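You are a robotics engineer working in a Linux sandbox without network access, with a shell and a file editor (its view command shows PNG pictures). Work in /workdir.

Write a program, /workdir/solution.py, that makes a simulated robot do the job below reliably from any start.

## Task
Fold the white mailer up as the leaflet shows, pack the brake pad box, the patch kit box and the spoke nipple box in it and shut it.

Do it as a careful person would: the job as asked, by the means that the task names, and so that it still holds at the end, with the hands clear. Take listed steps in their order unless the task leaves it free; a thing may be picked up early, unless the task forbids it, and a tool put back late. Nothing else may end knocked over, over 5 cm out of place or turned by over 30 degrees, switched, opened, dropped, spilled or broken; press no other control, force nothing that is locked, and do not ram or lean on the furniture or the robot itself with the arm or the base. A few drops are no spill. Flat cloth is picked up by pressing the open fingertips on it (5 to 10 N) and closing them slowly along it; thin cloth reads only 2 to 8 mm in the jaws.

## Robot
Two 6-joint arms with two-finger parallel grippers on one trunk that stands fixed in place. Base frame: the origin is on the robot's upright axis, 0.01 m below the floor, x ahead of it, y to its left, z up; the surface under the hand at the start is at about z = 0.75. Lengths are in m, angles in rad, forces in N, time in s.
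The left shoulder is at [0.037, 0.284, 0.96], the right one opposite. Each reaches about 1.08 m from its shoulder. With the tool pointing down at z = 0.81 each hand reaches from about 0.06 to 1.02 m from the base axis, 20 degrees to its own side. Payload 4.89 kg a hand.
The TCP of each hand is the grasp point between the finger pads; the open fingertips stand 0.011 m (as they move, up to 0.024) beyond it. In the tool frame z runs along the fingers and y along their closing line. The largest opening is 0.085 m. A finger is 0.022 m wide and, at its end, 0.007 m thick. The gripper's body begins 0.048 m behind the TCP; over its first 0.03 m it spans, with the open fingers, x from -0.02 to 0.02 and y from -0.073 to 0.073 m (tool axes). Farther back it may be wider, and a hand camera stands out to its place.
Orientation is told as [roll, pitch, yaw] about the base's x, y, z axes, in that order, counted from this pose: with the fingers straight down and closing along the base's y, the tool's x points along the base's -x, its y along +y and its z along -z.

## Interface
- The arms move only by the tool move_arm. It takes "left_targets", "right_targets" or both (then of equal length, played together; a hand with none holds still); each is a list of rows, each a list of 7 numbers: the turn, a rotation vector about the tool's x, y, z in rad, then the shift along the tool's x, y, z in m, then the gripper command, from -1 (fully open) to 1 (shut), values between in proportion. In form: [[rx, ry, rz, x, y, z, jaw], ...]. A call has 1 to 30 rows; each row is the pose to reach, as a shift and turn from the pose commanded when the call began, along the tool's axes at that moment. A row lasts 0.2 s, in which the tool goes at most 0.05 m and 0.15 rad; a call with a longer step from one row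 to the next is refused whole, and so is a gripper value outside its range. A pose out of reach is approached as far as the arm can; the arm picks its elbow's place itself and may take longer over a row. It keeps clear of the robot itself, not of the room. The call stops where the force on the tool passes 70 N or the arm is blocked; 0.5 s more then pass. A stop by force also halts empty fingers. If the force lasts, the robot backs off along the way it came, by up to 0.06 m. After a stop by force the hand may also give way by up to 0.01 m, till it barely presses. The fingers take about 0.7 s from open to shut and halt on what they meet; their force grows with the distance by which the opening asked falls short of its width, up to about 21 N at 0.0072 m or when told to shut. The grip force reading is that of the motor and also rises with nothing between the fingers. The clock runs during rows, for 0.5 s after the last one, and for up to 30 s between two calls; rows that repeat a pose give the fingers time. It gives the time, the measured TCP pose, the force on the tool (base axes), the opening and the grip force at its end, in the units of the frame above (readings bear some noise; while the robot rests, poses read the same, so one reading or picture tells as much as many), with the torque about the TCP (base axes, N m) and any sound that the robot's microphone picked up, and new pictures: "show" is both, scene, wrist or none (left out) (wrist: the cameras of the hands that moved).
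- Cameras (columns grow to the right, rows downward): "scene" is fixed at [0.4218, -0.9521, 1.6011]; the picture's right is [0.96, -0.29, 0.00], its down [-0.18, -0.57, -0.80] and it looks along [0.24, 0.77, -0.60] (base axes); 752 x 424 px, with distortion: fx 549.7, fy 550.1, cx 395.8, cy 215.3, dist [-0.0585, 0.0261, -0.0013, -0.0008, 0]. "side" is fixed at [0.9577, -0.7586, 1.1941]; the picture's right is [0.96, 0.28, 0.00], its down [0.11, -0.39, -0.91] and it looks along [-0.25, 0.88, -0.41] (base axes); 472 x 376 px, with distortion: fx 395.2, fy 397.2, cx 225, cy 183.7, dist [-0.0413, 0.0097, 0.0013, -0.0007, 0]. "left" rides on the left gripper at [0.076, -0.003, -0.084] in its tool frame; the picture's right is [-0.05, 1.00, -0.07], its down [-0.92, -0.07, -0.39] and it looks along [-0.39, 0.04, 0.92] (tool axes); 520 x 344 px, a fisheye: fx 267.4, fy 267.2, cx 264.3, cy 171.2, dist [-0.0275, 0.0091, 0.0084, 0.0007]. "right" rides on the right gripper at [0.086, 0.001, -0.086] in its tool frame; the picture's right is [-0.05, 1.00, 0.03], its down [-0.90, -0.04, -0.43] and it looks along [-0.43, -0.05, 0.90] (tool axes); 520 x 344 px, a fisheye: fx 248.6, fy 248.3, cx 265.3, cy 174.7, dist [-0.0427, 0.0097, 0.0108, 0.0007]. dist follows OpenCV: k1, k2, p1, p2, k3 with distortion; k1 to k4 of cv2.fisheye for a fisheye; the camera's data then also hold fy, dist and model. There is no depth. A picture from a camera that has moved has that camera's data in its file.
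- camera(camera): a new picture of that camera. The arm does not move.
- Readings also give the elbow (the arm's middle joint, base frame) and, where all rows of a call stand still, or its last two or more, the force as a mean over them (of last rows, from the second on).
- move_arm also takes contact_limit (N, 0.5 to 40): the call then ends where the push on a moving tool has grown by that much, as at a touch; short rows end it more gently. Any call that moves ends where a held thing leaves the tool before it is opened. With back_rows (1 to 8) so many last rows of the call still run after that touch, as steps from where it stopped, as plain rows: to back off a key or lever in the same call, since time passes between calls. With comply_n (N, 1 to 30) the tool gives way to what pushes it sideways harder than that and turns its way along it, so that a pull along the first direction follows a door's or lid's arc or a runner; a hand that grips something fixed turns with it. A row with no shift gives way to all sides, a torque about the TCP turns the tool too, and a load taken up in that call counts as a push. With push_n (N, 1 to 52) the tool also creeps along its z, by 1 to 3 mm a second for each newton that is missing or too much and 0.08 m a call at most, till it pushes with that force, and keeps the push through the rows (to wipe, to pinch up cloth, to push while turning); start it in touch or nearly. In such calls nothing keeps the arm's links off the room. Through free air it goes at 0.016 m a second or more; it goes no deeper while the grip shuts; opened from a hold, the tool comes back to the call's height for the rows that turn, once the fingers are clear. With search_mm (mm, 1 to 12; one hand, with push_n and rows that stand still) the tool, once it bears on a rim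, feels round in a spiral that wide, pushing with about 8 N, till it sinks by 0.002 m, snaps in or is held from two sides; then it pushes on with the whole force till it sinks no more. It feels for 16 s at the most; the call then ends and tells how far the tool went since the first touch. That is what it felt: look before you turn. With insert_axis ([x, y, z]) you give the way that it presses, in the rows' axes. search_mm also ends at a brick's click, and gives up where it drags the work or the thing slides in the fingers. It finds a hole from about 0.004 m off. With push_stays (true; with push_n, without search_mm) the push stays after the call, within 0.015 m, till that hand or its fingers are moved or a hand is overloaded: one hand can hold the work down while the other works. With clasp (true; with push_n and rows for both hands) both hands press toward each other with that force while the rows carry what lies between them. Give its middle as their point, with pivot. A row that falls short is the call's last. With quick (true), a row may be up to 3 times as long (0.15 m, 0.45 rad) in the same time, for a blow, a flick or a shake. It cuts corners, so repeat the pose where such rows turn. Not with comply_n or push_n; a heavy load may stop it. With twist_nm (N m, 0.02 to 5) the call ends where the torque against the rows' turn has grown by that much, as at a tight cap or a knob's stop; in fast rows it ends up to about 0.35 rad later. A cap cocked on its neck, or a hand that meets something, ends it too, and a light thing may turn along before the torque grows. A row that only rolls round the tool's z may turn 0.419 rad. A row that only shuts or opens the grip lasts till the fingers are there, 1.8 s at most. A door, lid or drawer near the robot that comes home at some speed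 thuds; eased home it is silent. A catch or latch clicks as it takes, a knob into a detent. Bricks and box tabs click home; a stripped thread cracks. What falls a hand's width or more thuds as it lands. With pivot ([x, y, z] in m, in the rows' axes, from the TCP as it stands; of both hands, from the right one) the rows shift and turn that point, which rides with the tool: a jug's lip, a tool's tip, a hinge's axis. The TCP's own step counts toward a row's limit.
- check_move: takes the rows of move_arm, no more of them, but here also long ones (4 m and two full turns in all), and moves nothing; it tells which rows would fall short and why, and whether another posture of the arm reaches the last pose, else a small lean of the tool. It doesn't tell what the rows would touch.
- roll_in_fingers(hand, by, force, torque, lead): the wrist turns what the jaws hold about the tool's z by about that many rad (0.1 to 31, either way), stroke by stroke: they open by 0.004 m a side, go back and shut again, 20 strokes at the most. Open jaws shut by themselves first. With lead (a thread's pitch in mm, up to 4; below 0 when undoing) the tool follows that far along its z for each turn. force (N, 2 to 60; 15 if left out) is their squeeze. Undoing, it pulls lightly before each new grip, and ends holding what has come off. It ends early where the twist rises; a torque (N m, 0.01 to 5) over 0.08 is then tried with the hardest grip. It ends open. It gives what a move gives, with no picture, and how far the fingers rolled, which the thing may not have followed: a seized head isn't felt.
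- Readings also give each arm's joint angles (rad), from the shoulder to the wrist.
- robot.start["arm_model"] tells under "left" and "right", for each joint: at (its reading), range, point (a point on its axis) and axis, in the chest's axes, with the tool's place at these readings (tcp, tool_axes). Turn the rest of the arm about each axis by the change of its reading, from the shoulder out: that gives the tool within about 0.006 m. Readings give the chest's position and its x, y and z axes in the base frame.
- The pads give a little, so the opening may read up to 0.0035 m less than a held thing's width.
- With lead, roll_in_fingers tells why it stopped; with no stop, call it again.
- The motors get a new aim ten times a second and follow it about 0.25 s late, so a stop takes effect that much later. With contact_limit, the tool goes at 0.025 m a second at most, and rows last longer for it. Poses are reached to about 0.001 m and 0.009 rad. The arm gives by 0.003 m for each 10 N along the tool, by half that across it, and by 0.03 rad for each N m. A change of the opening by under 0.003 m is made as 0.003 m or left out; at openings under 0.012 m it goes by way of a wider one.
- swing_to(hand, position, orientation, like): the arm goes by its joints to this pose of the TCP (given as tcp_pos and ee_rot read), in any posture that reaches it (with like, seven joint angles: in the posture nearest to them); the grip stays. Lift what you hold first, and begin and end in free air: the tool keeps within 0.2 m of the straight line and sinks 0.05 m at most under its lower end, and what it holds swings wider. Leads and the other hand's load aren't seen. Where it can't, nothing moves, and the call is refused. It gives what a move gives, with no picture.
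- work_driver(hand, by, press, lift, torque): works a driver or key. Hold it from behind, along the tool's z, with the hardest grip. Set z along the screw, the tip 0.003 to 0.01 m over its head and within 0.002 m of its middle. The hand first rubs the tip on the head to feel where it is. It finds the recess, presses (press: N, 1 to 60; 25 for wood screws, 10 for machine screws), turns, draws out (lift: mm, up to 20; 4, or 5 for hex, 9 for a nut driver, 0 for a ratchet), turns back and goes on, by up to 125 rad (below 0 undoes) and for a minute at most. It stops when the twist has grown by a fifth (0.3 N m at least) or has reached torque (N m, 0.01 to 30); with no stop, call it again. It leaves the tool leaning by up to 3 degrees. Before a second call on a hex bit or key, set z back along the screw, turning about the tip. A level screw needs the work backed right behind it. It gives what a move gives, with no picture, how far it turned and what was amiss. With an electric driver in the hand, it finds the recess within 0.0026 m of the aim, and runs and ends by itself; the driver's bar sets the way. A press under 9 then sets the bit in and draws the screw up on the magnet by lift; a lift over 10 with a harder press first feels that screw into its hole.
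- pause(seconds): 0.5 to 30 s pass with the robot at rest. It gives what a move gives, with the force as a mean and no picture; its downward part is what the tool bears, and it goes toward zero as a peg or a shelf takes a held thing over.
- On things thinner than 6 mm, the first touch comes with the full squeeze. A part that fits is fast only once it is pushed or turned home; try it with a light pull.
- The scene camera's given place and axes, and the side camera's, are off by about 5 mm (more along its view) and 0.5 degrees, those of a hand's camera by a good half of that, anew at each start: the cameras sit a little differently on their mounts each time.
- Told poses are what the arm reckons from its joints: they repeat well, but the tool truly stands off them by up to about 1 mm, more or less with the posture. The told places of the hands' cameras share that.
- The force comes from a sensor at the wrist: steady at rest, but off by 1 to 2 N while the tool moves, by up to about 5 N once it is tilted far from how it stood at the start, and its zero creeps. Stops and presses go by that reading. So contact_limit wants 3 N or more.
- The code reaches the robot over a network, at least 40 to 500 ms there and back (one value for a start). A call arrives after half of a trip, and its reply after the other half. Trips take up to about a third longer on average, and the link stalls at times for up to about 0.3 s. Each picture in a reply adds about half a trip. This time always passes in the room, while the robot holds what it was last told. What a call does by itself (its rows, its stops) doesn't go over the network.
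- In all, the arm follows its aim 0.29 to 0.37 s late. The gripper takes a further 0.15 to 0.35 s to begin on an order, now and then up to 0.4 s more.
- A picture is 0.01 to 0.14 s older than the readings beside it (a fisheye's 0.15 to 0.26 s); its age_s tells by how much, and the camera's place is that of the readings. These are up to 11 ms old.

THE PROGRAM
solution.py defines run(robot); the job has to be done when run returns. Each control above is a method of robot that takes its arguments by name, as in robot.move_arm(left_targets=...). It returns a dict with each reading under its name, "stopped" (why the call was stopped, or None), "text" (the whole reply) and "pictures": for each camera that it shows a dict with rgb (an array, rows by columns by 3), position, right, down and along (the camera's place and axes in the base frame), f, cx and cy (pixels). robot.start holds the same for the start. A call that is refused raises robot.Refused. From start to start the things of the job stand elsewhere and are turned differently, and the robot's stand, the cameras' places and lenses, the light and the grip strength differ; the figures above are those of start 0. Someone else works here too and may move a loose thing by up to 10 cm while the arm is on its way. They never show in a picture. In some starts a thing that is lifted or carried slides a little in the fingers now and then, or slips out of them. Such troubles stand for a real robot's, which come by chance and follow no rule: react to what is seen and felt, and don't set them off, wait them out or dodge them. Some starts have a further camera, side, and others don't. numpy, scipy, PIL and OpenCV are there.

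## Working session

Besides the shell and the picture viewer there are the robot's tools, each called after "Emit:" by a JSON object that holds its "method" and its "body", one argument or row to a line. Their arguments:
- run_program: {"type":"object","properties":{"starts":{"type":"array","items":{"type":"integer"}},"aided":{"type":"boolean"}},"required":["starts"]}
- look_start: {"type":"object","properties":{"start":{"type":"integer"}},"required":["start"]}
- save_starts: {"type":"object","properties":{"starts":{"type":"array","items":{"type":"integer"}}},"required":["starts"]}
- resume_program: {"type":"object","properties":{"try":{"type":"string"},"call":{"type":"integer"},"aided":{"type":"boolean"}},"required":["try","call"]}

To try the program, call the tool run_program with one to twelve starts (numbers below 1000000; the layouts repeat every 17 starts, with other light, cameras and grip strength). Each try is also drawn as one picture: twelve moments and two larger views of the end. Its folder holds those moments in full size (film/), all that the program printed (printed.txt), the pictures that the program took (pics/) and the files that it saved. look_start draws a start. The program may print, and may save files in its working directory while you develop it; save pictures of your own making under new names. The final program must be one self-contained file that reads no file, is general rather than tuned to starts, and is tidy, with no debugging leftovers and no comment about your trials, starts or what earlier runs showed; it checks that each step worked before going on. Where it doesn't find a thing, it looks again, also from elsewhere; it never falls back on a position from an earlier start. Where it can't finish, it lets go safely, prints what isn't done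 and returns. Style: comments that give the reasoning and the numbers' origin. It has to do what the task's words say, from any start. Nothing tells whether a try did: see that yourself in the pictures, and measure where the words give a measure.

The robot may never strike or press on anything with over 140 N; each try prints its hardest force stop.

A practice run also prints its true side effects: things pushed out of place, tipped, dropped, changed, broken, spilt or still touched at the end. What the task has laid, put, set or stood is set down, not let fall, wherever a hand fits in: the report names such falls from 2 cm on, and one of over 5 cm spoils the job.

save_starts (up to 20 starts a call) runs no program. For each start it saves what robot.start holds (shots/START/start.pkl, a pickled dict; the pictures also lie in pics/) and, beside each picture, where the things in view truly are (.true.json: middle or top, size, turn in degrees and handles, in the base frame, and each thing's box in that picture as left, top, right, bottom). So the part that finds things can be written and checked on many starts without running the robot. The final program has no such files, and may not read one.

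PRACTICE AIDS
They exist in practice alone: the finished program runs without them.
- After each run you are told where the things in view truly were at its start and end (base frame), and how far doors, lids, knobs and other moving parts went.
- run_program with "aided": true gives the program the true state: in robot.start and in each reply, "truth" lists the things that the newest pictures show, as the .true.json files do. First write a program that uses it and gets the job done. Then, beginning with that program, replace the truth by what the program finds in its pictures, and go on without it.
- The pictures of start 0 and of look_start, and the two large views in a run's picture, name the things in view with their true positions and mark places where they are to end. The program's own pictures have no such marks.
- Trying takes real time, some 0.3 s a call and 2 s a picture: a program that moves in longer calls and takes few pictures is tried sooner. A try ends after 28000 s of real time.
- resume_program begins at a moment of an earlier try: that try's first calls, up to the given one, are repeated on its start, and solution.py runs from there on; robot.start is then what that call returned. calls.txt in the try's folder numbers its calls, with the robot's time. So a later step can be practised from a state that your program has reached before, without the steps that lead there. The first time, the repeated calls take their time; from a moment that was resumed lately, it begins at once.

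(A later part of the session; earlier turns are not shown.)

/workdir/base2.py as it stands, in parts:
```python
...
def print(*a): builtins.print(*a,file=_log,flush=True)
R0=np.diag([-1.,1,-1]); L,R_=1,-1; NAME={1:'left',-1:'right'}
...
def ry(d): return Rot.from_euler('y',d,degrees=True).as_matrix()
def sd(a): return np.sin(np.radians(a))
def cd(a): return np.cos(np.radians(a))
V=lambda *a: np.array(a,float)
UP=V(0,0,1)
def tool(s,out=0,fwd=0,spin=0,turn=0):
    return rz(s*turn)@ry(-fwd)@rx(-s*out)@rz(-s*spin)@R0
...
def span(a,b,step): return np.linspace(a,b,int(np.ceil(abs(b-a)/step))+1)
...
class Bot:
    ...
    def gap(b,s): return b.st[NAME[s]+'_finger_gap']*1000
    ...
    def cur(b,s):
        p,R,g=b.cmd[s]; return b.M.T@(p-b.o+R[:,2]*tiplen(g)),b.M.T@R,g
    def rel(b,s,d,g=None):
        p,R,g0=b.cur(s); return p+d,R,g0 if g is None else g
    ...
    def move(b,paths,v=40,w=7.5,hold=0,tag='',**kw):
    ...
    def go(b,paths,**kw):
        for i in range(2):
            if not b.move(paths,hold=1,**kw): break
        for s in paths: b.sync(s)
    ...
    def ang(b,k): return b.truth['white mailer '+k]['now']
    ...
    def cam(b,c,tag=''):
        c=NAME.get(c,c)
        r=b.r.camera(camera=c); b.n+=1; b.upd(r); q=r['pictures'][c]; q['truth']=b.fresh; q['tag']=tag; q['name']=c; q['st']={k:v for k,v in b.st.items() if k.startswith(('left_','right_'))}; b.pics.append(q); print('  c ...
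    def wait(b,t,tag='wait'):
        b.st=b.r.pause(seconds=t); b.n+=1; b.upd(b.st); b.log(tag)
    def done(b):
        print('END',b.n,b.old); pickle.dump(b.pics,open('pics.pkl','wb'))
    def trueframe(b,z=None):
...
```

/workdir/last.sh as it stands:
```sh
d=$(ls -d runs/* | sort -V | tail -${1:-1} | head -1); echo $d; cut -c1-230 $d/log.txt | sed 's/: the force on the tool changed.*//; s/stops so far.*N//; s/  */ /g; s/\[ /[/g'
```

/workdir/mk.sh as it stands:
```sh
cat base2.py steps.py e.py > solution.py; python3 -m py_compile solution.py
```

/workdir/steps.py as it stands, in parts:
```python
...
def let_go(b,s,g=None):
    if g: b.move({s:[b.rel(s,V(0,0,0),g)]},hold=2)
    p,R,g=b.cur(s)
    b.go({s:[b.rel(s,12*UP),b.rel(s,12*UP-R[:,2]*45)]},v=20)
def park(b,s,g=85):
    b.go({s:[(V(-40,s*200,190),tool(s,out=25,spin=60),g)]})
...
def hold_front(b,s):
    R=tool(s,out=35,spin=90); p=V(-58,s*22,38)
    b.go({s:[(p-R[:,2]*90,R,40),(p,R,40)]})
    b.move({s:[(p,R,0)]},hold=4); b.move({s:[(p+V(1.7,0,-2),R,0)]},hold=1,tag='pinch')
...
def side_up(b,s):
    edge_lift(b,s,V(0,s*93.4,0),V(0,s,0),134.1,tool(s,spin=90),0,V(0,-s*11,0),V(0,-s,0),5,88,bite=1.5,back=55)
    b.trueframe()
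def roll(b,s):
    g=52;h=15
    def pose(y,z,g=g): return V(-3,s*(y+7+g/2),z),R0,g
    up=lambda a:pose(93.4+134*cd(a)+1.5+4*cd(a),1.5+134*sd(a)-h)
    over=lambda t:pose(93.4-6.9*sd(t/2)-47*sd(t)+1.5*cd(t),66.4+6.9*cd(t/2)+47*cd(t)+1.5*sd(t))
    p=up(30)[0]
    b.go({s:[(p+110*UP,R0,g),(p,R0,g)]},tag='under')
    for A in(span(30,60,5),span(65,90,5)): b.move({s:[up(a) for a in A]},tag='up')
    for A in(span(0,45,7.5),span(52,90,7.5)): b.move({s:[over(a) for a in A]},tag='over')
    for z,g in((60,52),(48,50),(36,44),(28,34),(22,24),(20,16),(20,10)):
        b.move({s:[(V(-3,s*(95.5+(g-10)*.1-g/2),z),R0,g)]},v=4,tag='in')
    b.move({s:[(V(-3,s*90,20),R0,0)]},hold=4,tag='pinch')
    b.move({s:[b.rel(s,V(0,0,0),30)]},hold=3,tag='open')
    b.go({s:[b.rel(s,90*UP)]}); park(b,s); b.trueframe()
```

Emit:
{"method": "run_program", "body": {
  "starts": [0],
  "aided": true
}}

```text
start 0: the program ran to its end; ended at 277 s after 124 calls; force stops 0; side effects: mailer front is still touched; picture: runs/016_start0/film.png
truly, at the start (base frame, m): white mailer middle [0.609, 0.014, 0.751], turned -75.0 degrees; brake pad box middle [0.556, 0.347, 0.758], turned 41.0 degrees; white mailer inside top [0.613, 0.015, 0.753], turned -75.0 degrees; patch kit box middle [0.716, -0.285, 0.757], turned -100.0 degrees; spoke nipple box middle [0.855, -0.164, 0.758], turned -88.0 degrees; white mailer left wall top middle [0.568, 0.171, 0.751], turned to 0.0 degrees (shut 90.0, open 0.0); white mailer left inner wall middle [0.559, 0.205, 0.751], turned to 0.0 degrees (shut 90.0, open 0.0); white mailer left outer wall middle [0.577, 0.136, 0.751], turned to -0.0 degrees (shut 90.0, open 0.0); white mailer left back ear middle [0.665, 0.148, 0.751],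 turned to 0.0 degrees (shut 90.0, open 0.0); white mailer left front ear middle [0.495, 0.103, 0.751], turned to -0.0 degrees (shut 90.0, open 0.0); white mailer left lid wing middle [0.753, 0.162, 0.751], turned to 0.0 degrees (shut 90.0, open 0.0); white mailer back wall middle [0.695, 0.037, 0.751], turned to -0.0 degrees (shut 90.0, open 0.0); white mailer front wall middle [0.523, -0.008, 0.751], turned to -0.0 degrees (shut 90.0, open 0.0); white mailer right inner wall middle [0.659, -0.176, 0.751], turned to 0.0 degrees (shut 90.0, open 0.0); white mailer lid middle [0.78, 0.059, 0.751], turned to -0.0 degrees (shut 90.0, open 0.0); white mailer right wall top middle [0.65, -0.142, 0.751], turned to 0.0 degrees (shut 90.0, open 0.0)
truly, at the end (base frame, m): white mailer middle [0.619, 0.012, 0.751], turned -77.0 degrees; brake pad box middle [0.556, 0.347, 0.758], turned 41.0 degrees; white mailer inside top [0.622, 0.013, 0.753], turned -77.0 degrees; patch kit box middle [0.716, -0.285, 0.757], turned -100.0 degrees; spoke nipple box middle [0.855, -0.164, 0.758], turned -88.0 degrees; white mailer front wall middle [0.563, 0.0, 0.784], turned to 89.6 degrees (shut 90.0, open 0.0); white mailer left front ear middle [0.568, 0.092, 0.783], turned to 91.7 degrees (shut 90.0, open 0.0); white mailer left back ear middle [0.636, 0.11, 0.787], turned to 86.3 degrees (shut 90.0, open 0.0); white mailer left outer wall middle [0.591, 0.135, 0.751], turned to 0.3 degrees (shut 90.0, open 0.0); white mailer back wall middle [0.68, 0.026, 0.783], turned to 79.1 degrees (shut 90.0, open 0.0); white mailer right front ear middle [0.607, -0.082, 0.783], turned to 89.8 degrees (shut 90.0, open 0.0); white mailer left wall top middle [0.583, 0.17, 0.752], turned to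 0.0 degrees (shut 90.0, open 0.0); white mailer right inner wall middle [0.642, -0.091, 0.823], turned to 68.2 degrees (shut 90.0, open 0.0); white mailer right back ear middle [0.675, -0.069, 0.787], turned to 86.8 degrees (shut 90.0, open 0.0); white mailer lid middle [0.704, 0.031, 0.867], turned to -9.2 degrees (shut 90.0, open 0.0); white mailer right outer wall middle [0.643, -0.099, 0.777], turned to 51.3 degrees (shut 90.0, open 0.0)
truly, parts that move: white mailer left wall top turns from 90 (shut) to 0 (open) degrees: 0 at the start, 0 to 0 on the way, 0 at the end; white mailer left inner wall turns from 90 (shut) to 0 (open) degrees: 0 at the start, 0 to 0 on the way, -0 at the end; white mailer left outer wall turns from 90 (shut) to 0 (open) degrees: -0 at the start, -0 to 0.4 on the way, 0.3 at the end; white mailer left back ear turns from 90 (shut) to 0 (open) degrees: 0 at the start, -27.8 to 154.7 on the way, 86.3 at the end; white mailer left front ear turns from 90 (shut) to 0 (open) degrees: -0 at the start, -13.2 to 163.7 on the way, 91.7 at the end; white mailer left lid wing turns from 90 (shut) to 0 (open) degrees: 0 at the start, -2.3 to 4.6 on the way, -0.2 at the end; white mailer back wall turns from 90 (shut) to 0 (open) degrees: -0 at the start, -0 to 92.6 on the way, 79.1 at the end; white mailer front wall turns from 90 (shut) to 0 (open) degrees: -0 at the start, -0 to 142.7 on the way, 89.6 at the end
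```

```bash
cd /workdir && sh last.sh
```

```text
runs/016_start0
frame [609.3 14.3 749.8] 14.66
[2|6] press r:[-19.9 24.8 7.3] F[-9. 0.4 30.4] g0.0 M=[0 0 1]15/0
[4|11] table l:[184.6 98.1 1.7] F[0.4 -0.3 1.2] g85.0 M=[1 -1 1]15/0 stopped in row 4 (left hand)
[5|13] down l:[185. 98.1 1.7] F[-0.4 1.6 3.3] g85.4 
[6|14] slide l:[179.1 95.8 1.8] F[1.5 1.4 2.6] g85.0 M=[1 0 1]15/0
[7|16] pre l:[177.7 95. 1.4] F[2.5 1.4 2.5] g85.0 
[8|17] pre l:[177.7 95. 1.4] F[5.2 0.6 2. ] g85.0 
[9|19] lift l:[174.1 94.8 34.1] F[6.7 0.5 -0.1] g85.4 B=7 Lid=6 lW=3
[10|21] lift l:[156. 94.7 81. ] F[5.6 1.1 0.7] g85.0 B=21 Lid=13 lW=4
[11|24] lift l:[97.6 94.7 142.5] F[4.2 2.4 3.4] g85.4 B=50
[12|27] lift l:[2.1 95.1 165.5] F[0.8 4.6 5.5] g86.2 B=87 lW=5
[13|30] back l:[130.6 94.6 117.3] F[3.5 1.9 4. ] g85.0 B=43 Lid=2 lW=-2 M=[1 -1 1]15/0
[14|32] off l:[140.6 94.9 160.5] F[-0.2 0.1 -0.9] g85.0 B=36 Lid=1 lW=-1 M=[1 0 1]15/0
[17|37] press r:[9.8 30.1 7.1] F[-9.7 -0.4 30.4] g0.0 M=[1 -1 1]15/0
[20|44] table l:[-139.2 29.9 -1.4] F[0. 0. 0.4] g0.0 
[21|45] slide l:[-131.6 29.8 -1.4] F[-0.3 -0. 0. ] g0.0 M=[2 -1 1]15/0
[22|47] pre l:[-130.1 29.8 -1.2] F[-3.8 -0.2 0.3] g0.0 M=[3 0 1]14/0
[23|48] pre l:[-128.2 29.8 -1.2] F[-7.5 -0.1 0.8] g0.0 B=35 M=[4 0 1]14/0
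[24|49] pre l:[-127.5 29.6 -1.4] F[-8.8 0.8 0.8] g0.0 Lid=0 M=[5 -1 1]14/0
[25|50] pre l:[-126.7 29.7 -1.3] F[-9.2 0.9 0.3] g0.0 M=[6 -1 1]14/0
[26|52] pre l:[-126.5 29.8 -1.3] F[-11.4 1.5 1.6] g0.0 
[27|53] lift l:[-125.2 30.2 9.6] F[-10.1 0.6 -1.9] g0.0 F=9
[28|55] lift l:[-119.1 30.4 27.6] F[-12.8 2.4 1.2] g0.0 F=26 M=[7 -1 1]14/0
[29|57] lift l:[-94.6 29.6 52.2] F[-7.2 0.4 4.4] g0.0 F=60
[30|59] lift l:[-62.9 29.5 59. ] F[-3.2 -0.1 1. ] g0.0 F=89
[31|60] off l:[-62.4 29.9 103.9] F[-0.1 0.3 -1. ] g0.0 F=43
[35|69] press r:[0.4 -189.9 5.1] F[-7.6 1.4 25.3] g85.4 M=[3 -1 1]14/0
frame [612.4 13.7 749.8] 14.12
[36|72] under l:[156.9 109.7 61.7] F[0.1 -0. 0.5] g85.0 M=[0 0 1]14/0
[37|75] up l:[15.2 110.7 148.6] F[1.7 1.4 0.2] g85.0 Lid=6 lW=2
[39|80] pinch l:[56.4 111. 135.6] F[1.1 -0.2 -0.1] g3.1 B=88 Lid=2 lW=0 M=[0 0 2]14/0
[40|82] over l:[10.9 110.8 121.7] F[-0.6 4.7 10.9] g3.1 Lid=-34 lW=-1 M=[-2 0 1]15/0
[41|83] over l:[6.4 110.8 116.8] F[-1.2 3.9 9.8] g3.1 Lid=-42
[42|84] over l:[3.6 110.9 114.2] F[-0.7 4.9 14. ] g3.1 Lid=-45 lbE=-1 rbE=-1
[43|85] over l:[1.3 110.8 112.2] F[-0.2 5.3 19.6] g3.1 Lid=-47 lbE=-4 rbE=-4
[44|86] over l:[-1. 110.8 110.1] F[-0.1 5.8 26.5] g3.1 Lid=-49 lbE=-7 rbE=-7
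[45|98] wait Lid=-58 lbE=-28 rbE=-28
[46|101] back l:[55.7 110.4 135.8] F[-1.6 0.2 -0.2] g3.1 B=93 Lid=-4 lW=0 lbE=-13 rbE=-13 rO=-1 M=[0 -1 2]14/0
[47|102] lid l:[43.9 110.8 134.9] F[-0.7 0.3 -1. ] g3.1 Lid=5 rI=1 M=[2 0 2]14/0
[48|103] lid l:[61.9 110.8 135.1] F[-0.1 -0.6 -0.1] g2.7 B=92 Lid=-7 rI=0
[49|106] open l:[62.4 110.5 136.3] F[0. 0. 0.2] g60.1 B=86 rO=0 M=[2 0 1]14/0
[50|109] rest l:[-37.8 140.1 185.4] F[0.6 -0.1 -0.3] g0.0 
[51|113] under l:[-129. 44.1 14.3] F[0.3 0.3 0.2] g0.0 
[52|116] over l:[-68.8 45.6 53.4] F[-2.8 0.1 0. ] g0.0 F=88 M=[3 0 1]14/0
[53|118] over l:[-30.9 45.1 40.9] F[-1.5 1. 2.7] g0.0 F=131 M=[4 -1 1]14/0
[54|119] over l:[-23.1 44.9 35.4] F[-7.2 1.8 13.9] g0.0 F=140 lfE=-3 rfE=-3 M=[5 -1 1]13/0
[55|134] wait F=143 lfE=-13 rfE=-13
[56|138] rest l:[-109.5 45.8 120.1] F[0.3 -0.1 -1.2] g0.0 F=85 lfE=-1 rfE=-1
frame [616.7 14. 749.8] 13.35
[61|147] pinch r:[-56.5 -22.4 38.8] F[-3. -0.2 8.7] g3.1 F=90 B=84 Lid=-8 M=[0 -1 1]13/0
frame [617. 12.5 749.8] 13.04
[62|150] behind l:[95.3 128.9 16.3] F[1.1 2.6 -1. ] g0.0 M=[1 0 1]13/0
[63|153] ear l:[31.9 120.1 20.9] F[1.2 3.6 -2.5] g0.0 F=91 B=90 lbE=57 M=[0 0 2]13/1
[64|154] ear l:[18.3 81.6 22. ] F[-0.2 3.5 -1.9] g0.0 F=90 B=87 lbE=120 M=[1 0 1]13/0
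[65|156] ear l:[33.2 58.7 20.9] F[-1.1 2.3 -1.2] g0.0 B=78 lbE=155
[66|158] wait lbE=154
[67|161] rest l:[31.4 119.9 20.6] F[0.1 2.2 -2. ] g0.0 lbE=86
[68|165] behind l:[-81.5 121.1 34.8] F[0.1 0.3 0.1] g0.0 
[69|168] ear l:[-17. 82.7 35. ] F[0.4 1.7 -0.4] g0.0 lfE=125 M=[2 -1 1]12/0
[70|170] ear l:[-31.8 58.6 34.2] F[1.1 1.3 -0.7] g0.0 lfE=164 M=[2 -1 1]13/0
[71|172] wait 
[72|175] rest l:[-29.5 119.8 34.8] F[0.6 0.2 -0.5] g0.0 lfE=92
frame [618.4 12.2 749.8] 12.7
frame [618.1 12.1 749.8] 12.95
[80|189] pinch l:[-56.5 21.5 38.1] F[-0.5 2. 3.7] g2.7 B=77 M=[0 0 1]13/0
frame [618.2 11.9 749.8] 12.62
[81|192] behind r:[98.1 -127.1 15.4] F[-1.3 0.1 -0.1] g0.0 M=[1 0 1]13/0
[82|194] ear r:[33.8 -120.3 24.1] F[-0.3 -0.7 -1. ] g0.0 F=92 B=86 rbE=55 M=[0 0 3]12/2
[83|196] ear r:[22. -82.5 27.1] F[-0.8 -0.6 -0.6] g0.0 F=90 B=83 rbE=117 M=[1 1 1]13/0
[84|197] ear r:[36. -58.7 22.6] F[-1.2 -1. -0.3] g0.0 B=78 rbE=156
[85|200] wait B=76 rbE=155
[86|202] rest r:[33.8 -119.9 24.3] F[-1.5 0.4 -0.8] g0.0 B=75 rbE=87
[87|206] behind r:[-81.3 -121.8 35.3] F[-0.7 -0.3 0.1] g0.0 M=[1 0 1]13/0
[88|210] ear r:[-17.2 -81.9 35.2] F[0.3 -1.1 -0.6] g0.0 rfE=124 M=[1 1 1]13/0
[89|211] ear r:[-31.5 -59. 35.3] F[0.8 -1. 0. ] g0.0 rfE=160 M=[0 0 1]13/0
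[90|214] wait M=[0 0 1]12/0
[91|216] rest r:[-29.2 -119.9 35.3] F[-0.2 -0.2 0.1] g0.0 rfE=90 M=[0 0 1]13/0
frame [618.4 12.3 749.8] 12.65
[95|224] table r:[-0. -245. -0.8] F[-0.3 0.3 0.4] g0.0 stopped in row 4 (right hand)
[96|226] down r:[0.1 -245. -0.8] F[-0.5 0.4 2.4] g0.0 
[97|227] slide r:[0.5 -239.2 -0.8] F[-0.6 -1.6 3.3] g0.0 
[98|229] pre r:[0.6 -238.1 -0.6] F[0.6 -3.6 2.8] g0.0 M=[0 1 1]13/0
[99|230] pre r:[0.8 -237.8 -0.6] F[-0.3 -5.2 3.3] g0.0 
[100|231] pre r:[0.6 -237.4 -0.5] F[1.1 -6.2 2.7] g0.0 M=[0 2 2]13/0
[101|233] lift r:[0.3 -233.8 25.4] F[0.9 -5.1 0.2] g0.0 rO=4 rT=8 rI=7
[102|235] lift r:[0.8 -217.6 63.4] F[0.9 -3.2 0.1] g0.0 rO=15 rT=15 rI=14 M=[0 1 1]13/0
[103|238] lift r:[0.6 -169. 112. ] F[0.2 -1.7 0.1] g0.0 rO=44 rT=21 rI=12
[104|241] lift r:[0.8 -108.3 129.3] F[-0.1 -0.9 0. ] g0.0 rO=78 rT=15 rI=7 M=[1 1 1]13/0
[105|244] back r:[0.4 -178.9 105.8] F[-0.7 0.3 -0.4] g0.0 rO=50 rT=10 rI=3 M=[0 0 1]13/0
[106|245] off r:[0.7 -187. 150.6] F[-0.4 -0. -0.9] g0.0 rT=7 rI=1
frame [618.7 12.3 749.8] 12.72
[107|249] under r:[-2.9 -247.6 52.9] F[0. 0.2 -0.3] g52.3 rO=35
[108|251] up r:[-3.7 -196.4 102.9] F[-0.5 -0.2 0. ] g52.3 rO=56 rT=9 rI=2 M=[0 1 1]13/0
[109|253] up r:[-3.4 -127.4 120.6] F[-0.1 -0.7 -0.1] g52.3 rbE=88 rO=85 rT=12 rI=5
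[110|255] over r:[-3.3 -90.7 107.6] F[0.3 -1.2 0.5] g52.3 rbE=92 rO=90 rT=28 rI=14 M=[-1 1 1]13/0
[111|257] over r:[-3.6 -73.7 73.3] F[0.5 -0.8 2.1] g52.6 B=76 rbE=99 rT=70 rI=15 M=[-1 0 1]13/0
[112|258] in r:[-3.8 -73.4 61.4] F[0.6 -0.4 3.4] g52.6 rbE=100 rT=65 rI=37 M=[-1 0 1]12/0
[113|260] in r:[-3.6 -73.7 49.3] F[-0.9 -0.5 3.2] g50.7 rbE=97 rT=58 rI=62
[114|262] in r:[-3.5 -75.8 38.2] F[0.1 0.3 4.1] g45.6 rbE=94 rT=54 rI=83
[115|263] in r:[-3.7 -78.3 33.2] F[-1.8 4.6 10.5] g36.7 rbE=93 rT=50 rI=99 M=[0 0 1]13/0
[116|265] in r:[-3.6 -81.8 30.8] F[-3.5 3.7 19.3] g30.0 F=89 rbE=89 rO=89 rT=48 rI=109 M=[0 0 1]12/0
[117|266] in r:[-3.4 -84.9 30.6] F[-3.5 4.7 22. ] g21.1 B=77 rO=90 rT=50 rI=111
[118|268] in r:[-3.7 -86.4 29.5] F[-2.6 7.2 19.2] g18.7 B=78 rT=51 rI=114
[119|270] pinch r:[-3.4 -88.2 28.2] F[-3. 1.2 17.9] g14.4 rbE=90 rT=54 rI=117
[120|272] open r:[-4.1 -89.2 20.4] F[-0.1 1.2 1.8] g30.8 F=90 B=80 rT=48
frame [618.6 12.3 749.8] 12.68
 cam 123 side B=79 Lid=-9 rbE=87 rO=51 rI=68 M=[0 0 1]13/0
 cam 124 right 
END 124 {'F': 90, 'B': 79, 'lfE': 92, 'rfE': 90, 'lbE': 86, 'rbE': 87, 'lO': 0, 'rO': 51, 'lT': 0, 'rT': 48, 'lI': 0, 'M': '[0 0 1]13/0', 'Lid': -9, 'T': 0, 'lW': 0, 'rW': 0, 'rI': 68}
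```

```bash
cd /workdir && cat >> steps.py <<'E'
def erect(b,s):
    R=tool(s,spin=90); at=lambda x,z:(V(x-42.5,s*110,z),R,85)
    b.go({s:[at(125,200),at(125,140)]})
    b.move({s:[at(48,140)]},v=10,hold=5,tag='erect')
    b.move({s:[at(95,140)]},v=5,tag='erect')
    b.go({s:[at(95,200)]})
E
cat > e.py <<'E'
def run(robot):
    b=Bot(robot); b.trueframe(749.8)
    try:
        b.go({-1:[b.rel(-1,50*UP)]})
        erect(b,-1); b.trueframe()
        roll(b,-1); b.cam('side'); b.cam(-1)
    finally: b.done()
E
sh mk.sh
```

```text
(no output)
```

Emit:
{"method": "resume_program", "body": {
  "try": "016_start0",
  "call": 106,
  "aided": true
}}

```text
start 0: the program ran to its end; ended at 287 s after 23 calls; force stops 0; side effects: mailer front is still touched; picture: runs/017_start0/film.png
truly, at the start (base frame, m): white mailer middle [0.609, 0.014, 0.751], turned -75.0 degrees; brake pad box middle [0.556, 0.347, 0.758], turned 41.0 degrees; white mailer inside top [0.613, 0.015, 0.753], turned -75.0 degrees; patch kit box middle [0.716, -0.285, 0.757], turned -100.0 degrees; spoke nipple box middle [0.855, -0.164, 0.758], turned -88.0 degrees; white mailer left wall top middle [0.568, 0.171, 0.751], turned to 0.0 degrees (shut 90.0, open 0.0); white mailer left inner wall middle [0.559, 0.205, 0.751], turned to 0.0 degrees (shut 90.0, open 0.0); white mailer left outer wall middle [0.577, 0.136, 0.751], turned to -0.0 degrees (shut 90.0, open 0.0); white mailer left back ear middle [0.665, 0.148, 0.751], turned to 0.0 degrees (shut 90.0, open 0.0); white mailer left front ear middle [0.495, 0.103, 0.751], turned to -0.0 degrees (shut 90.0, open 0.0); white mailer left lid wing middle [0.753, 0.162, 0.751], turned to 0.0 degrees (shut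 90.0, open 0.0); white mailer back wall middle [0.695, 0.037, 0.751], turned to -0.0 degrees (shut 90.0, open 0.0); white mailer front wall middle [0.523, -0.008, 0.751], turned to -0.0 degrees (shut 90.0, open 0.0); white mailer right inner wall middle [0.659, -0.176, 0.751], turned to 0.0 degrees (shut 90.0, open 0.0); white mailer lid middle [0.78, 0.059, 0.751], turned to -0.0 degrees (shut 90.0, open 0.0); white mailer right wall top middle [0.65, -0.142, 0.751], turned to 0.0 degrees (shut 90.0, open 0.0)
truly, at the end (base frame, m): white mailer middle [0.619, 0.012, 0.751], turned -78.0 degrees; brake pad box middle [0.556, 0.347, 0.758], turned 41.0 degrees; white mailer inside top [0.623, 0.013, 0.753], turned -78.0 degrees; patch kit box middle [0.716, -0.285, 0.757], turned -100.0 degrees; spoke nipple box middle [0.855, -0.164, 0.758], turned -88.0 degrees; white mailer front wall middle [0.563, 0.0, 0.784], turned to 89.6 degrees (shut 90.0, open 0.0); white mailer left front ear middle [0.568, 0.092, 0.783], turned to 91.7 degrees (shut 90.0, open 0.0); white mailer left back ear middle [0.633, 0.109, 0.785], turned to 86.3 degrees (shut 90.0, open 0.0); white mailer left outer wall middle [0.591, 0.135, 0.752], turned to 0.3 degrees (shut 90.0, open 0.0); white mailer back wall middle [0.677, 0.025, 0.784], turned to 84.5 degrees (shut 90.0, open 0.0); white mailer right front ear middle [0.607, -0.083, 0.783], turned to 89.2 degrees (shut 90.0, open 0.0); white mailer left wall top middle [0.584, 0.17, 0.752], turned to 0.0 degrees (shut 90.0, open 0.0); white mailer lid middle [0.692, 0.028, 0.869], turned to -8.0 degrees (shut 90.0, open 0.0); white mailer right inner wall middle [0.641, -0.089, 0.823], turned to 44.7 degrees (shut 90.0, open 0.0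); white mailer right back ear middle [0.672, -0.069, 0.785], turned to 86.8 degrees (shut 90.0, open 0.0); white mailer right outer wall middle [0.643, -0.099, 0.777], turned to 51.4 degrees (shut 90.0, open 0.0)
truly, parts that move: white mailer left wall top turns from 90 (shut) to 0 (open) degrees: 0 at the start, 0 to 0 on the way, 0 at the end; white mailer left inner wall turns from 90 (shut) to 0 (open) degrees: 0 at the start, 0 to 0 on the way, -0 at the end; white mailer left outer wall turns from 90 (shut) to 0 (open) degrees: -0 at the start, -0 to 0.4 on the way, 0.3 at the end; white mailer left back ear turns from 90 (shut) to 0 (open) degrees: 0 at the start, -27.8 to 154.7 on the way, 86.3 at the end; white mailer left front ear turns from 90 (shut) to 0 (open) degrees: -0 at the start, -13.2 to 163.7 on the way, 91.7 at the end; white mailer left lid wing turns from 90 (shut) to 0 (open) degrees: 0 at the start, -2.3 to 4.6 on the way, -0.2 at the end; white mailer back wall turns from 90 (shut) to 0 (open) degrees: -0 at the start, -0 to 92.6 on the way, 84.5 at the end; white mailer front wall turns from 90 (shut) to 0 (open) degrees: -0 at the start, -0 to 142.7 on the way, 89.6 at the end
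```

```bash
cd /workdir && sh last.sh
```

```text
runs/017_start0
frame [618.7 12.3 749.8] 12.72
[3|252] erect r:[5.5 -110.6 140.5] F[1. -0.3 0.5] g85.0 F=90 B=92 Lid=1 rW=1 lfE=92 rfE=90 lbE=86 rbE=88 rT=7 rI=1 M=[-1 0 2]12/0
[4|254] erect r:[52.4 -110.6 140.2] F[-0.2 0.8 0.1] g85.0 B=86 Lid=-7 rbE=87 M=[0 0 1]12/0
frame [618.6 12.3 749.8] 12.59
[6|259] under r:[-3.1 -247.9 54. ] F[-0.3 0.4 -0.5] g52.3 B=85 rO=35 M=[0 0 1]13/0
[7|261] up r:[-3. -196.2 102.6] F[-0.2 -0.2 -0.4] g52.3 rO=56 rT=9 rI=2 M=[1 1 1]13/0
[8|263] up r:[-2.7 -127.9 120. ] F[-0.4 -0.4 -0.3] g51.9 B=84 rbE=89 rO=84 rT=12 rI=5
[9|265] over r:[-2.9 -91.6 106.9] F[-0. -1.4 1. ] g51.9 rbE=90 rO=90 rT=28 rI=14 M=[0 1 1]13/0
[10|267] over r:[-2.9 -74.2 73.2] F[0. 0.1 1.8] g52.3 Lid=-8 rT=72 rI=13 M=[0 0 1]13/0
[11|269] in r:[-3.2 -73.8 59.9] F[-0. -0.2 1.4] g52.3 rT=89 rI=11 M=[-1 0 1]13/0
[12|271] in r:[-3. -74.3 48.5] F[0.2 -0.9 2.4] g49.5 B=85 rT=95 rI=21 M=[0 1 1]13/0
[13|272] in r:[-2.6 -76.7 37.1] F[-1.1 -0.1 2.8] g44.9 B=86 rT=98 rI=36 M=[0 0 1]13/0
[14|273] in r:[-2.8 -80.4 28.9] F[-0.3 0.7 2.8] g33.9 rT=99 rI=49 M=[0 0 1]12/0
[15|274] in r:[-2.9 -83.5 24.2] F[-1. 2.9 6.2] g25.0 rI=61
[16|276] in r:[-2.8 -85.1 24.2] F[-2. 5.7 10.2] g22.6 rbE=89 rO=89 rT=97 rI=65 M=[0 -1 1]12/0
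[17|277] in r:[-3.4 -87.2 24.2] F[-1.7 9.3 9.9] g21.1 F=89 rfE=89 rT=91 rI=74 M=[0 -2 1]12/0
[18|280] pinch r:[-3.5 -87.7 24.3] F[-1.6 6. 12.1] g20.3 rT=87 rI=79
[19|282] open r:[-2.7 -89.7 20.2] F[-0.2 1.3 2. ] g30.4 F=90 M=[0 0 1]12/0
frame [618.6 12.1 749.8] 12.53
 cam 22 side B=84 rbE=87 rO=51 rI=45
 cam 23 right 
END 23 {'F': 90, 'B': 84, 'Lid': -8, 'rW': 1, 'lfE': 92, 'rfE': 89, 'lbE': 86, 'rbE': 87, 'lO': 0, 'rT': 87, 'rI': 45, 'M': '[0 0 1]12/0', 'T': 0, 'rO': 51, 'lT': 0}
```

```bash
cd /workdir && cat > e.py <<'E'
def run(robot):
    b=Bot(robot); b.trueframe(749.8); s=-1
    try:
        for z,g in((35,50),(25,46),(18,38),(15,30)):
            b.move({s:[(V(-3,s*(95.5+(g-10)*.1-g/2),z),R0,g)]},v=4,tag='in')
        for z,g in((16,24),(17,18),(18,10)):
            b.move({s:[(V(-3,s*(95-g/2),z),R0,g)]},v=4,hold=2,tag='in')
        b.move({s:[(V(-3,s*90,18),R0,0)]},hold=4,tag='pinch')
        for i in range(3):
            if b.gap(s)<11.5: break
            b.move({s:[(V(-3,s*90,20+i),tool(s,out=4+2*i),0)]},hold=4,tag='wig')
            b.move({s:[(V(-3,s*90,20+i),R0,0)]},hold=4,tag='wig')
        b.move({s:[b.rel(s,V(0,0,0),30)]},hold=3,tag='open')
        b.go({s:[b.rel(s,90*UP)]},tag='off'); park(b,s); b.cam('side'); b.cam(-1)
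    finally: b.done()
E
sh mk.sh
```

```text
(no output)
```

Emit:
{"method": "resume_program", "body": {
  "try": "017_start0",
  "call": 117,
  "aided": true
}}

```text
start 0: the program ran to its end; ended at 288 s after 13 calls; force stops 0; side effects: mailer front is still touched; picture: runs/018_start0/film.png
truly, at the start (base frame, m): white mailer middle [0.609, 0.014, 0.751], turned -75.0 degrees; brake pad box middle [0.556, 0.347, 0.758], turned 41.0 degrees; white mailer inside top [0.613, 0.015, 0.753], turned -75.0 degrees; patch kit box middle [0.716, -0.285, 0.757], turned -100.0 degrees; spoke nipple box middle [0.855, -0.164, 0.758], turned -88.0 degrees; white mailer left wall top middle [0.568, 0.171, 0.751], turned to 0.0 degrees (shut 90.0, open 0.0); white mailer left inner wall middle [0.559, 0.205, 0.751], turned to 0.0 degrees (shut 90.0, open 0.0); white mailer left outer wall middle [0.577, 0.136, 0.751], turned to -0.0 degrees (shut 90.0, open 0.0); white mailer left back ear middle [0.665, 0.148, 0.751], turned to 0.0 degrees (shut 90.0, open 0.0); white mailer left front ear middle [0.495, 0.103, 0.751], turned to -0.0 degrees (shut 90.0, open 0.0); white mailer left lid wing middle [0.753, 0.162, 0.751], turned to 0.0 degrees (shut 90.0, open 0.0); white mailer back wall middle [0.695, 0.037, 0.751], turned to -0.0 degrees (shut 90.0, open 0.0); white mailer front wall middle [0.523, -0.008, 0.751], turned to -0.0 degrees (shut 90.0, open 0.0); white mailer right inner wall middle [0.659, -0.176, 0.751], turned to 0.0 degrees (shut 90.0, open 0.0); white mailer lid middle [0.78, 0.059, 0.751], turned to -0.0 degrees (shut 90.0, open 0.0); white mailer right wall top middle [0.65, -0.142, 0.751], turned to 0.0 degrees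 (shut 90.0, open 0.0)
truly, at the end (base frame, m): white mailer middle [0.619, 0.012, 0.751], turned -77.0 degrees; brake pad box middle [0.556, 0.347, 0.758], turned 41.0 degrees; white mailer inside top [0.623, 0.013, 0.753], turned -77.0 degrees; patch kit box middle [0.716, -0.285, 0.757], turned -100.0 degrees; spoke nipple box middle [0.855, -0.164, 0.758], turned -88.0 degrees; white mailer front wall middle [0.563, 0.0, 0.784], turned to 89.6 degrees (shut 90.0, open 0.0); white mailer left front ear middle [0.568, 0.092, 0.783], turned to 91.7 degrees (shut 90.0, open 0.0); white mailer left back ear middle [0.632, 0.109, 0.784], turned to 86.3 degrees (shut 90.0, open 0.0); white mailer left outer wall middle [0.591, 0.135, 0.752], turned to 0.6 degrees (shut 90.0, open 0.0); white mailer back wall middle [0.677, 0.025, 0.784], turned to 85.0 degrees (shut 90.0, open 0.0); white mailer right front ear middle [0.607, -0.083, 0.783], turned to 89.5 degrees (shut 90.0, open 0.0); white mailer right inner wall middle [0.637, -0.072, 0.786], turned to 100.0 degrees (shut 90.0, open 0.0); white mailer right wall top middle [0.638, -0.076, 0.817], turned to 79.3 degrees (shut 90.0, open 0.0); white mailer right outer wall middle [0.639, -0.079, 0.784], turned to 89.7 degrees (shut 90.0, open 0.0); white mailer lid middle [0.691, 0.028, 0.87], turned to -7.8 degrees (shut 90.0, open 0.0); white mailer left wall top middle [0.584, 0.17, 0.752], turned to 0.0 degrees (shut 90.0, open 0.0)
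truly, parts that move: white mailer left wall top turns from 90 (shut) to 0 (open) degrees: 0 at the start, 0 to 0 on the way, 0 at the end; white mailer left inner wall turns from 90 (shut) to 0 (open) degrees: 0 at the start, 0 to 0 on the way, 0 at the end; white mailer left outer wall turns from 90 (shut) to 0 (open) degrees: -0 at the start, -0 to 0.6 on the way, 0.6 at the end; white mailer left back ear turns from 90 (shut) to 0 (open) degrees: 0 at the start, 0 to 86.3 on the way, 86.3 at the end; white mailer left front ear turns from 90 (shut) to 0 (open) degrees: -0 at the start, -0 to 91.7 on the way, 91.7 at the end; white mailer left lid wing turns from 90 (shut) to 0 (open) degrees: 0 at the start, 0 to 0 on the way, 0 at the end; white mailer back wall turns from 90 (shut) to 0 (open) degrees: -0 at the start, -0 to 92.4 on the way, 85 at the end; white mailer front wall turns from 90 (shut) to 0 (open) degrees: -0 at the start, -0 to 90.2 on the way, 89.6 at the end
```

```bash
cd /workdir && sh last.sh
```

```text
runs/018_start0
frame [618.3 12.3 749.8] 12.79
[1|271] in r:[-2.5 -74.2 36.5] F[-0.4 0.1 3.2] g51.5 F=90 B=85 rW=1 lfE=92 rfE=90 lbE=86 rbE=90 rO=90 rT=95 rI=36 M=[1 1 1]13/0
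[2|272] in r:[-2.8 -75.6 26.1] F[-0.3 0.4 2.7] g47.6 B=86 rT=98 rI=45
[3|274] in r:[-3. -78.6 18.4] F[-0.4 0.7 2.4] g38.2 rT=99 rI=52 M=[1 0 1]13/0
[4|275] in r:[-3.1 -81.6 15.2] F[-1. 1.3 1.8] g30.8 rI=60 M=[1 0 1]12/0
[5|276] in r:[-3.1 -82.6 15.7] F[-1.2 2.1 -0.8] g26.5 rbE=89 rO=89 rT=97 rI=64 M=[1 0 2]12/0
[6|278] in r:[-3.3 -85. 16.9] F[-0.3 2.3 -1.5] g21.5 rfE=89 lO=1 rT=85 rI=82 M=[0 -1 2]12/0
[7|280] in r:[-3.5 -89.8 17.4] F[-0.4 1.9 -2. ] g11.3 rfE=90 rbE=90 rO=90 rT=70 rI=108 M=[1 0 2]12/0
[8|282] pinch r:[-3.4 -90. 17.2] F[0.3 -0.7 -1.6] g9.4 rT=71 rI=109
[9|284] open r:[-3.4 -90. 18.1] F[0. 0. -0.3] g30.4 B=85 rT=79 rI=100 M=[1 0 1]12/0
[10|285] off r:[-2.9 -89.8 107.7] F[0.3 0.2 -0.2] g30.4 Lid=-8
 cam 12 side M=[1 0 1]13/0
 cam 13 right 
END 13 {'F': 90, 'B': 85, 'rW': 1, 'lfE': 92, 'rfE': 90, 'lbE': 86, 'rbE': 90, 'lO': 1, 'rO': 90, 'rT': 79, 'rI': 100, 'M': '[1 0 1]13/0', 'Lid': -8, 'lT': 0}
```

```bash
cd /workdir && python3 - <<'E'
s=open('steps.py').read()
a=s.index("    for z,g in((60,52)"); z=s.index("def erect")
s=s[:a]+'''    b.move({s:[(V(-3,s*(95.5+(g-10)*.1-g/2),z),R0,g) for z,g in((60,52),(35,50),(25,46),(18,38),(15,30))]},v=4,tag='in')
    b.move({s:[(V(-3,s*(95-g/2),15+(30-g)*.15),R0,g) for g in span(28,10,1.5)]},hold=2,tag='in')
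    b.move({s:[(V(-3,s*90,18),R0,0)]},hold=3,tag='pinch')
    b.move({s:[b.rel(s,V(0,0,0),30)]},hold=3,tag='open')
    b.go({s:[b.rel(s,60*UP)]}); seat(b,s)
def seat(b,s):
    b.go({s:[(V(-3,s*87,80),R0,0)]*4})
    b.move({s:[(V(-3,s*87,62),R0,0)]},v=3,hold=3,tag='seat'); print(b.st['text'][-300:],[k for k in b.st if not k.startswith(('left','right'))])
    b.move({s:[(V(-3,s*87,59),R0,0)]},v=3,hold=3,tag='seat')
    b.go({s:[b.rel(s,50*UP)]},tag='off'); park(b,s); b.trueframe()
'''+s[z:]
open('steps.py','w').write(s)
E
cat > e.py <<'E'
def run(robot):
    b=Bot(robot); b.trueframe(749.8); s=-1
    try:
        seat(b,s)
        let_go(b,1,35); park(b,1); b.move({1:[b.cur(1)]},show='both',tag='look'); b.trueframe()
        hold_front(b,-1); b.trueframe()
        side_up(b,1); roll(b,1); b.move({1:[b.cur(1)]},show='both',tag='look'); b.cam('side')
    finally: b.done()
E
sh mk.sh
```

```text
(no output)
```

Emit:
{"method": "resume_program", "body": {
  "try": "018_start0",
  "call": 128,
  "aided": true
}}

```text
start 0: the program ran to its end; ended at 371 s after 41 calls; force stops 0; side effects: mailer front is still touched; picture: runs/019_start0/film.png
truly, at the start (base frame, m): white mailer middle [0.609, 0.014, 0.751], turned -75.0 degrees; brake pad box middle [0.556, 0.347, 0.758], turned 41.0 degrees; white mailer inside top [0.613, 0.015, 0.753], turned -75.0 degrees; patch kit box middle [0.716, -0.285, 0.757], turned -100.0 degrees; spoke nipple box middle [0.855, -0.164, 0.758], turned -88.0 degrees; white mailer left wall top middle [0.568, 0.171, 0.751], turned to 0.0 degrees (shut 90.0, open 0.0); white mailer left inner wall middle [0.559, 0.205, 0.751], turned to 0.0 degrees (shut 90.0, open 0.0); white mailer left outer wall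 middle [0.577, 0.136, 0.751], turned to -0.0 degrees (shut 90.0, open 0.0); white mailer left back ear middle [0.665, 0.148, 0.751], turned to 0.0 degrees (shut 90.0, open 0.0); white mailer left front ear middle [0.495, 0.103, 0.751], turned to -0.0 degrees (shut 90.0, open 0.0); white mailer left lid wing middle [0.753, 0.162, 0.751], turned to 0.0 degrees (shut 90.0, open 0.0); white mailer back wall middle [0.695, 0.037, 0.751], turned to -0.0 degrees (shut 90.0, open 0.0); white mailer front wall middle [0.523, -0.008, 0.751], turned to -0.0 degrees (shut 90.0, open 0.0); white mailer right inner wall middle [0.659, -0.176, 0.751], turned to 0.0 degrees (shut 90.0, open 0.0); white mailer lid middle [0.78, 0.059, 0.751], turned to -0.0 degrees (shut 90.0, open 0.0); white mailer right wall top middle [0.65, -0.142, 0.751], turned to 0.0 degrees (shut 90.0, open 0.0)
truly, at the end (base frame, m): white mailer middle [0.619, 0.012, 0.751], turned -77.0 degrees; brake pad box middle [0.556, 0.347, 0.758], turned 41.0 degrees; white mailer inside top [0.623, 0.013, 0.753], turned -77.0 degrees; patch kit box middle [0.716, -0.285, 0.757], turned -100.0 degrees; spoke nipple box middle [0.855, -0.164, 0.758], turned -88.0 degrees; white mailer front wall middle [0.564, 0.0, 0.783], turned to 89.9 degrees (shut 90.0, open 0.0); white mailer right wall top middle [0.639, -0.076, 0.816], turned to 89.8 degrees (shut 90.0, open 0.0); white mailer right inner wall middle [0.638, -0.072, 0.784], turned to 89.6 degrees (shut 90.0, open 0.0); white mailer right outer wall middle [0.64, -0.079, 0.784], turned to 89.6 degrees (shut 90.0, open 0.0); white mailer back wall middle [0.675, 0.025, 0.784], turned to 89.3 degrees (shut 90.0, open 0.0); white mailer left inner wall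 middle [0.6, 0.097, 0.784], turned to 87.4 degrees (shut 90.0, open 0.0); white mailer left wall top middle [0.6, 0.101, 0.816], turned to 92.0 degrees (shut 90.0, open 0.0); white mailer lid middle [0.683, 0.027, 0.871], turned to -7.9 degrees (shut 90.0, open 0.0); white mailer left outer wall middle [0.599, 0.104, 0.784], turned to 89.6 degrees (shut 90.0, open 0.0); white mailer right lid wing middle [0.706, -0.077, 0.871], turned to 1.1 degrees (shut 90.0, open 0.0); white mailer left lid wing middle [0.66, 0.13, 0.871], turned to -0.2 degrees (shut 90.0, open 0.0)
truly, parts that move: white mailer left wall top turns from 90 (shut) to 0 (open) degrees: 0 at the start, 0 to 98.9 on the way, 92 at the end; white mailer left inner wall turns from 90 (shut) to 0 (open) degrees: 0 at the start, 0 to 109.3 on the way, 87.4 at the end; white mailer left outer wall turns from 90 (shut) to 0 (open) degrees: -0 at the start, -0 to 90.4 on the way, 89.6 at the end; white mailer left back ear turns from 90 (shut) to 0 (open) degrees: 0 at the start, 0 to 90.1 on the way, 89.8 at the end; white mailer left front ear turns from 90 (shut) to 0 (open) degrees: -0 at the start, -0 to 91.7 on the way, 89.5 at the end; white mailer left lid wing turns from 90 (shut) to 0 (open) degrees: 0 at the start, -0.2 to 0 on the way, -0.2 at the end; white mailer back wall turns from 90 (shut) to 0 (open) degrees: -0 at the start, -0 to 89.3 on the way, 89.3 at the end; white mailer front wall turns from 90 (shut) to 0 (open) degrees: -0 at the start, -0 to 90 on the way, 89.9 at the end
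```

```bash
cd /workdir && sh last.sh
```

```text
runs/019_start0
frame [618.6 12.3 749.8] 12.68
[2|294] seat r:[-2.7 -86.2 67.8] F[-2. 1.9 12.8] g0.0 F=90 B=88 Lid=-8 rW=1 lfE=92 rfE=90 lbE=86 rbE=90 lO=1 rO=90 rT=81 rI=98 M=[0 0 1]13/0 heard: click, click
right_joint angles: [0.342, 0.599, 0.0, 1.592, 2.189, 1.567, 0.12]
right_elbow: [0.2832, -0.333, 1.3109]
right joints allow a turn about the tool's z of: [2.793, -3.142]
chest position: [-0.0003, 0.0001, 0.96]
chest axes: [[1.0, 0.0, 0.0003], [0.0, 1.0, 0.0], [-0.0003, 0.0, 1.0]]
heard: click, click ['stopped', 'text', 'time', 'chest position', 'chest axes', 'heard', 'truth', 'pictures']
[3|295] seat r:[-2.5 -86.1 66.9] F[-3. 2.2 17.1] g0.0 rT=91 rI=90
[4|297] off r:[-2.4 -87.6 108.8] F[-0.1 0. -0.2] g0.0 rT=90
frame [618.6 12.3 749.8] 12.68
[9|305] look l:[-40.2 200.2 189.7] F[0.5 1.7 -1.4] g85.0 
frame [618.8 12.1 749.8] 12.62
[12|310] pinch r:[-56.5 -22. 37.7] F[-1.9 0.4 5. ] g2.7 
frame [619.3 12.3 749.8] 12.79
[14|314] table l:[-0.1 244.7 -0.3] F[0.4 0.8 0.3] g0.0 lO=0 stopped in row 4 (left hand)
[15|316] down l:[0.2 245.1 -0.3] F[-0.9 -0.7 2.7] g0.0 
[16|317] slide l:[0.9 239.2 -0.5] F[0.8 3.6 2.3] g0.0 
[17|318] pre l:[1.1 238.2 -0.5] F[0.6 4.3 2. ] g0.0 lO=1 M=[0 -1 1]13/0
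[18|320] pre l:[1. 238.1 -0.5] F[1.1 6.4 2.2] g0.0 M=[0 -1 2]13/0
[19|322] lift l:[0.9 233.9 26.1] F[0.7 6. 0. ] g0.0 lO=5 lT=8 lI=7 M=[0 -1 2]12/0
[20|324] lift l:[1.5 218.3 64.3] F[0.6 3.7 -0.4] g0.0 lO=16 lT=14 lI=13 M=[0 -1 1]12/0
[21|327] lift l:[0.7 169.8 111.9] F[0. 2.5 0.2] g0.0 lO=45 lT=18 M=[1 0 1]12/0
[22|330] lift l:[0.3 109.2 129.1] F[-0.1 1.6 -0.2] g0.0 lO=79 lT=13 lI=7 M=[0 0 1]12/0
[23|332] back l:[1.2 179.2 105.8] F[-0.3 0.8 -0.3] g0.0 lO=51 lT=8 lI=3 M=[1 0 1]12/0
[24|334] off l:[0.9 187.8 150.6] F[-0.1 0.8 -1.2] g0.0 lT=6 lI=1 M=[0 0 1]13/0
frame [619.3 12.3 749.8] 12.79
[25|338] under l:[-3. 247.9 53.7] F[0.2 0.7 -0.3] g51.9 lO=36
[26|340] up l:[-3.1 196.5 102.6] F[-0. 1.1 -1.3] g51.5 lO=58 lT=7 lI=2
[27|342] up l:[-3.3 127. 119.9] F[-0.2 1.6 -1. ] g51.5 lO=86 lT=10 lI=5 M=[0 0 1]12/0
[28|344] over l:[-3.2 91.4 107. ] F[0.2 2.4 0.3] g51.5 lbE=90 lO=90 lT=29 lI=14 M=[1 0 1]12/0
[29|346] over l:[-3.1 73.8 72.4] F[-0.5 0.3 1.5] g51.9 lT=74 lI=12
[30|351] in l:[-2.6 81.8 15. ] F[-0.1 -0.4 1.7] g30.4 lfE=91 lT=99 lI=60
[31|355] in l:[-2.4 89.3 17.2] F[-1.1 -0.6 -2.5] g13.3 lfE=90 lT=70 lI=106 M=[1 1 2]13/1
[32|357] pinch l:[-3.3 90. 16.8] F[1.2 2.6 -2.4] g9.4 lT=71 lI=109 M=[0 0 2]13/0
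[33|359] open l:[-3.2 89.7 17.4] F[0.3 0.3 -0.7] g30.4 lT=78 lI=101 M=[0 0 1]13/0
[36|364] seat l:[-3. 85.7 67.9] F[-2.9 0.5 12.5] g0.0 lT=82 lI=97 heard: click, click
oint angles: [0.204, 0.592, 0.0, 1.878, 2.459, 0.96, -1.588]
right_elbow: [0.2909, -0.365, 1.3129]
left joints allow a turn about the tool's z of: [3.491, -2.443]
chest position: [-0.0003, 0.0001, 0.96]
chest axes: [[1.0, 0.0, 0.0003], [0.0, 1.0, 0.0001], [-0.0003, -0.0001, 1.0]]
heard: click, click ['stopped', 'text', 'time', 'chest position', 'chest axes', 'heard', 'truth', 'pictures']
[37|366] seat l:[-2.9 85.4 66.6] F[-4.6 0.7 16.6] g0.0 lT=93 lI=87
[38|367] off l:[-2.9 86.2 109.4] F[0.2 0.8 -1. ] g0.0 lT=92
frame [619.3 12.3 749.8] 12.79
[40|370] look l:[-40. 199.6 190.1] F[0.3 2. -1.2] g85.0 B=89
 cam 41 side 
END 41 {'F': 90, 'B': 89, 'Lid': -8, 'rW': 1, 'lfE': 90, 'rfE': 90, 'lbE': 90, 'rbE': 90, 'lO': 90, 'rO': 90, 'rT': 90, 'rI': 90, 'M': '[0 0 1]13/0', 'lW': 0, 'lT': 92, 'lI': 87}
```

```bash
cd /workdir
cat >> steps.py <<'E'
def lidframe(b,lam=None):
    lam=lam or b.ang('back wall')+b.ang('lid')
    return V(57,0,66.6),ry(90-lam)
def crease(b,s,C,e1,e2,R,lead,first=85,gend=0,t=3):
    ax=np.cross(e1,e2); way=lambda a:e1*cd(a)+e2*sd(a)
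    grip=lambda a,g=0:(C+(10+lead)*way(a),Rot.from_rotvec(ax*np.radians(a)).as_matrix()@R,g)
    out=lambda w,d:(w[0]-w[1][:,2]*d,w[1],w[2])
    b.go({s:[out(grip(0,40),75),grip(0,40)]}); b.move({s:[grip(0)]},hold=3,tag='pinch')
    b.move({s:[grip(a) for a in span(0,first,7)]},hold=2,tag='bend')
    b.move({s:[grip(a) for a in span(first,48,7)]+[grip(48,30)]*4},tag='open')
    g=42
    over=lambda a:(C+42*way(a)-1.5*way(a+90)-e2*(g/2+7)+e1*lead,R,g)
    b.go({s:[out(grip(48,30),65),out(over(20),30),over(25)]},tag='regrip')
    b.move({s:[over(a) for a in span(30,65,7)]},tag='over')
    b.move({s:[over(a) for a in span(70,95,7)]},tag='over')
    b.move({s:[(C-e1*d+e2*(g/2-3),R,g) for d,g in((15,40),(28,36),(36,26),(38,16))]},v=5,hold=1,tag='in')
    b.move({s:[(C-e1*38+e2*max(0,gend/2-1.5),R,gend)]},hold=3,tag='pinch')
    b.wait(t)
    b.move({s:[(C-e1*38+e2*17,R,42)]},v=4,hold=1,tag='open')
    b.go({s:[out(b.cur(s),80)]},v=10,tag='off')
def flap(b,s,t=3):
    H,A=lidframe(b)
    crease(b,s,H+A@V(0,s*25,109.5),A[:,2],-A[:,0],A@tool(s,out=30,spin=90),5.5,t=t)
def wing(b,s):
    H,A=lidframe(b)
    crease(b,s,H+A@V(0,s*82.1,48),V(0,s,0),-A[:,0],A@tool(s,out=62,spin=90),5)
E
cat > e.py <<'E'
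def run(robot):
    b=Bot(robot); b.trueframe(749.8); s=1
    try:
        b.move({1:[b.cur(1)]},show='both',tag='look')
        b.go({s:[(V(0,120,290),tool(s,out=30,spin=90),40)]})
        flap(b,s,20); b.move({1:[b.cur(1)]},show='both',tag='look')
        b.go({s:[(V(60,220,200),tool(s,out=50,spin=90),40)]})
        wing(b,s); b.move({1:[b.cur(1)]},show='both',tag='look'); b.cam('side')
    finally: b.done()
E
sh mk.sh
```

```text
(no output)
```

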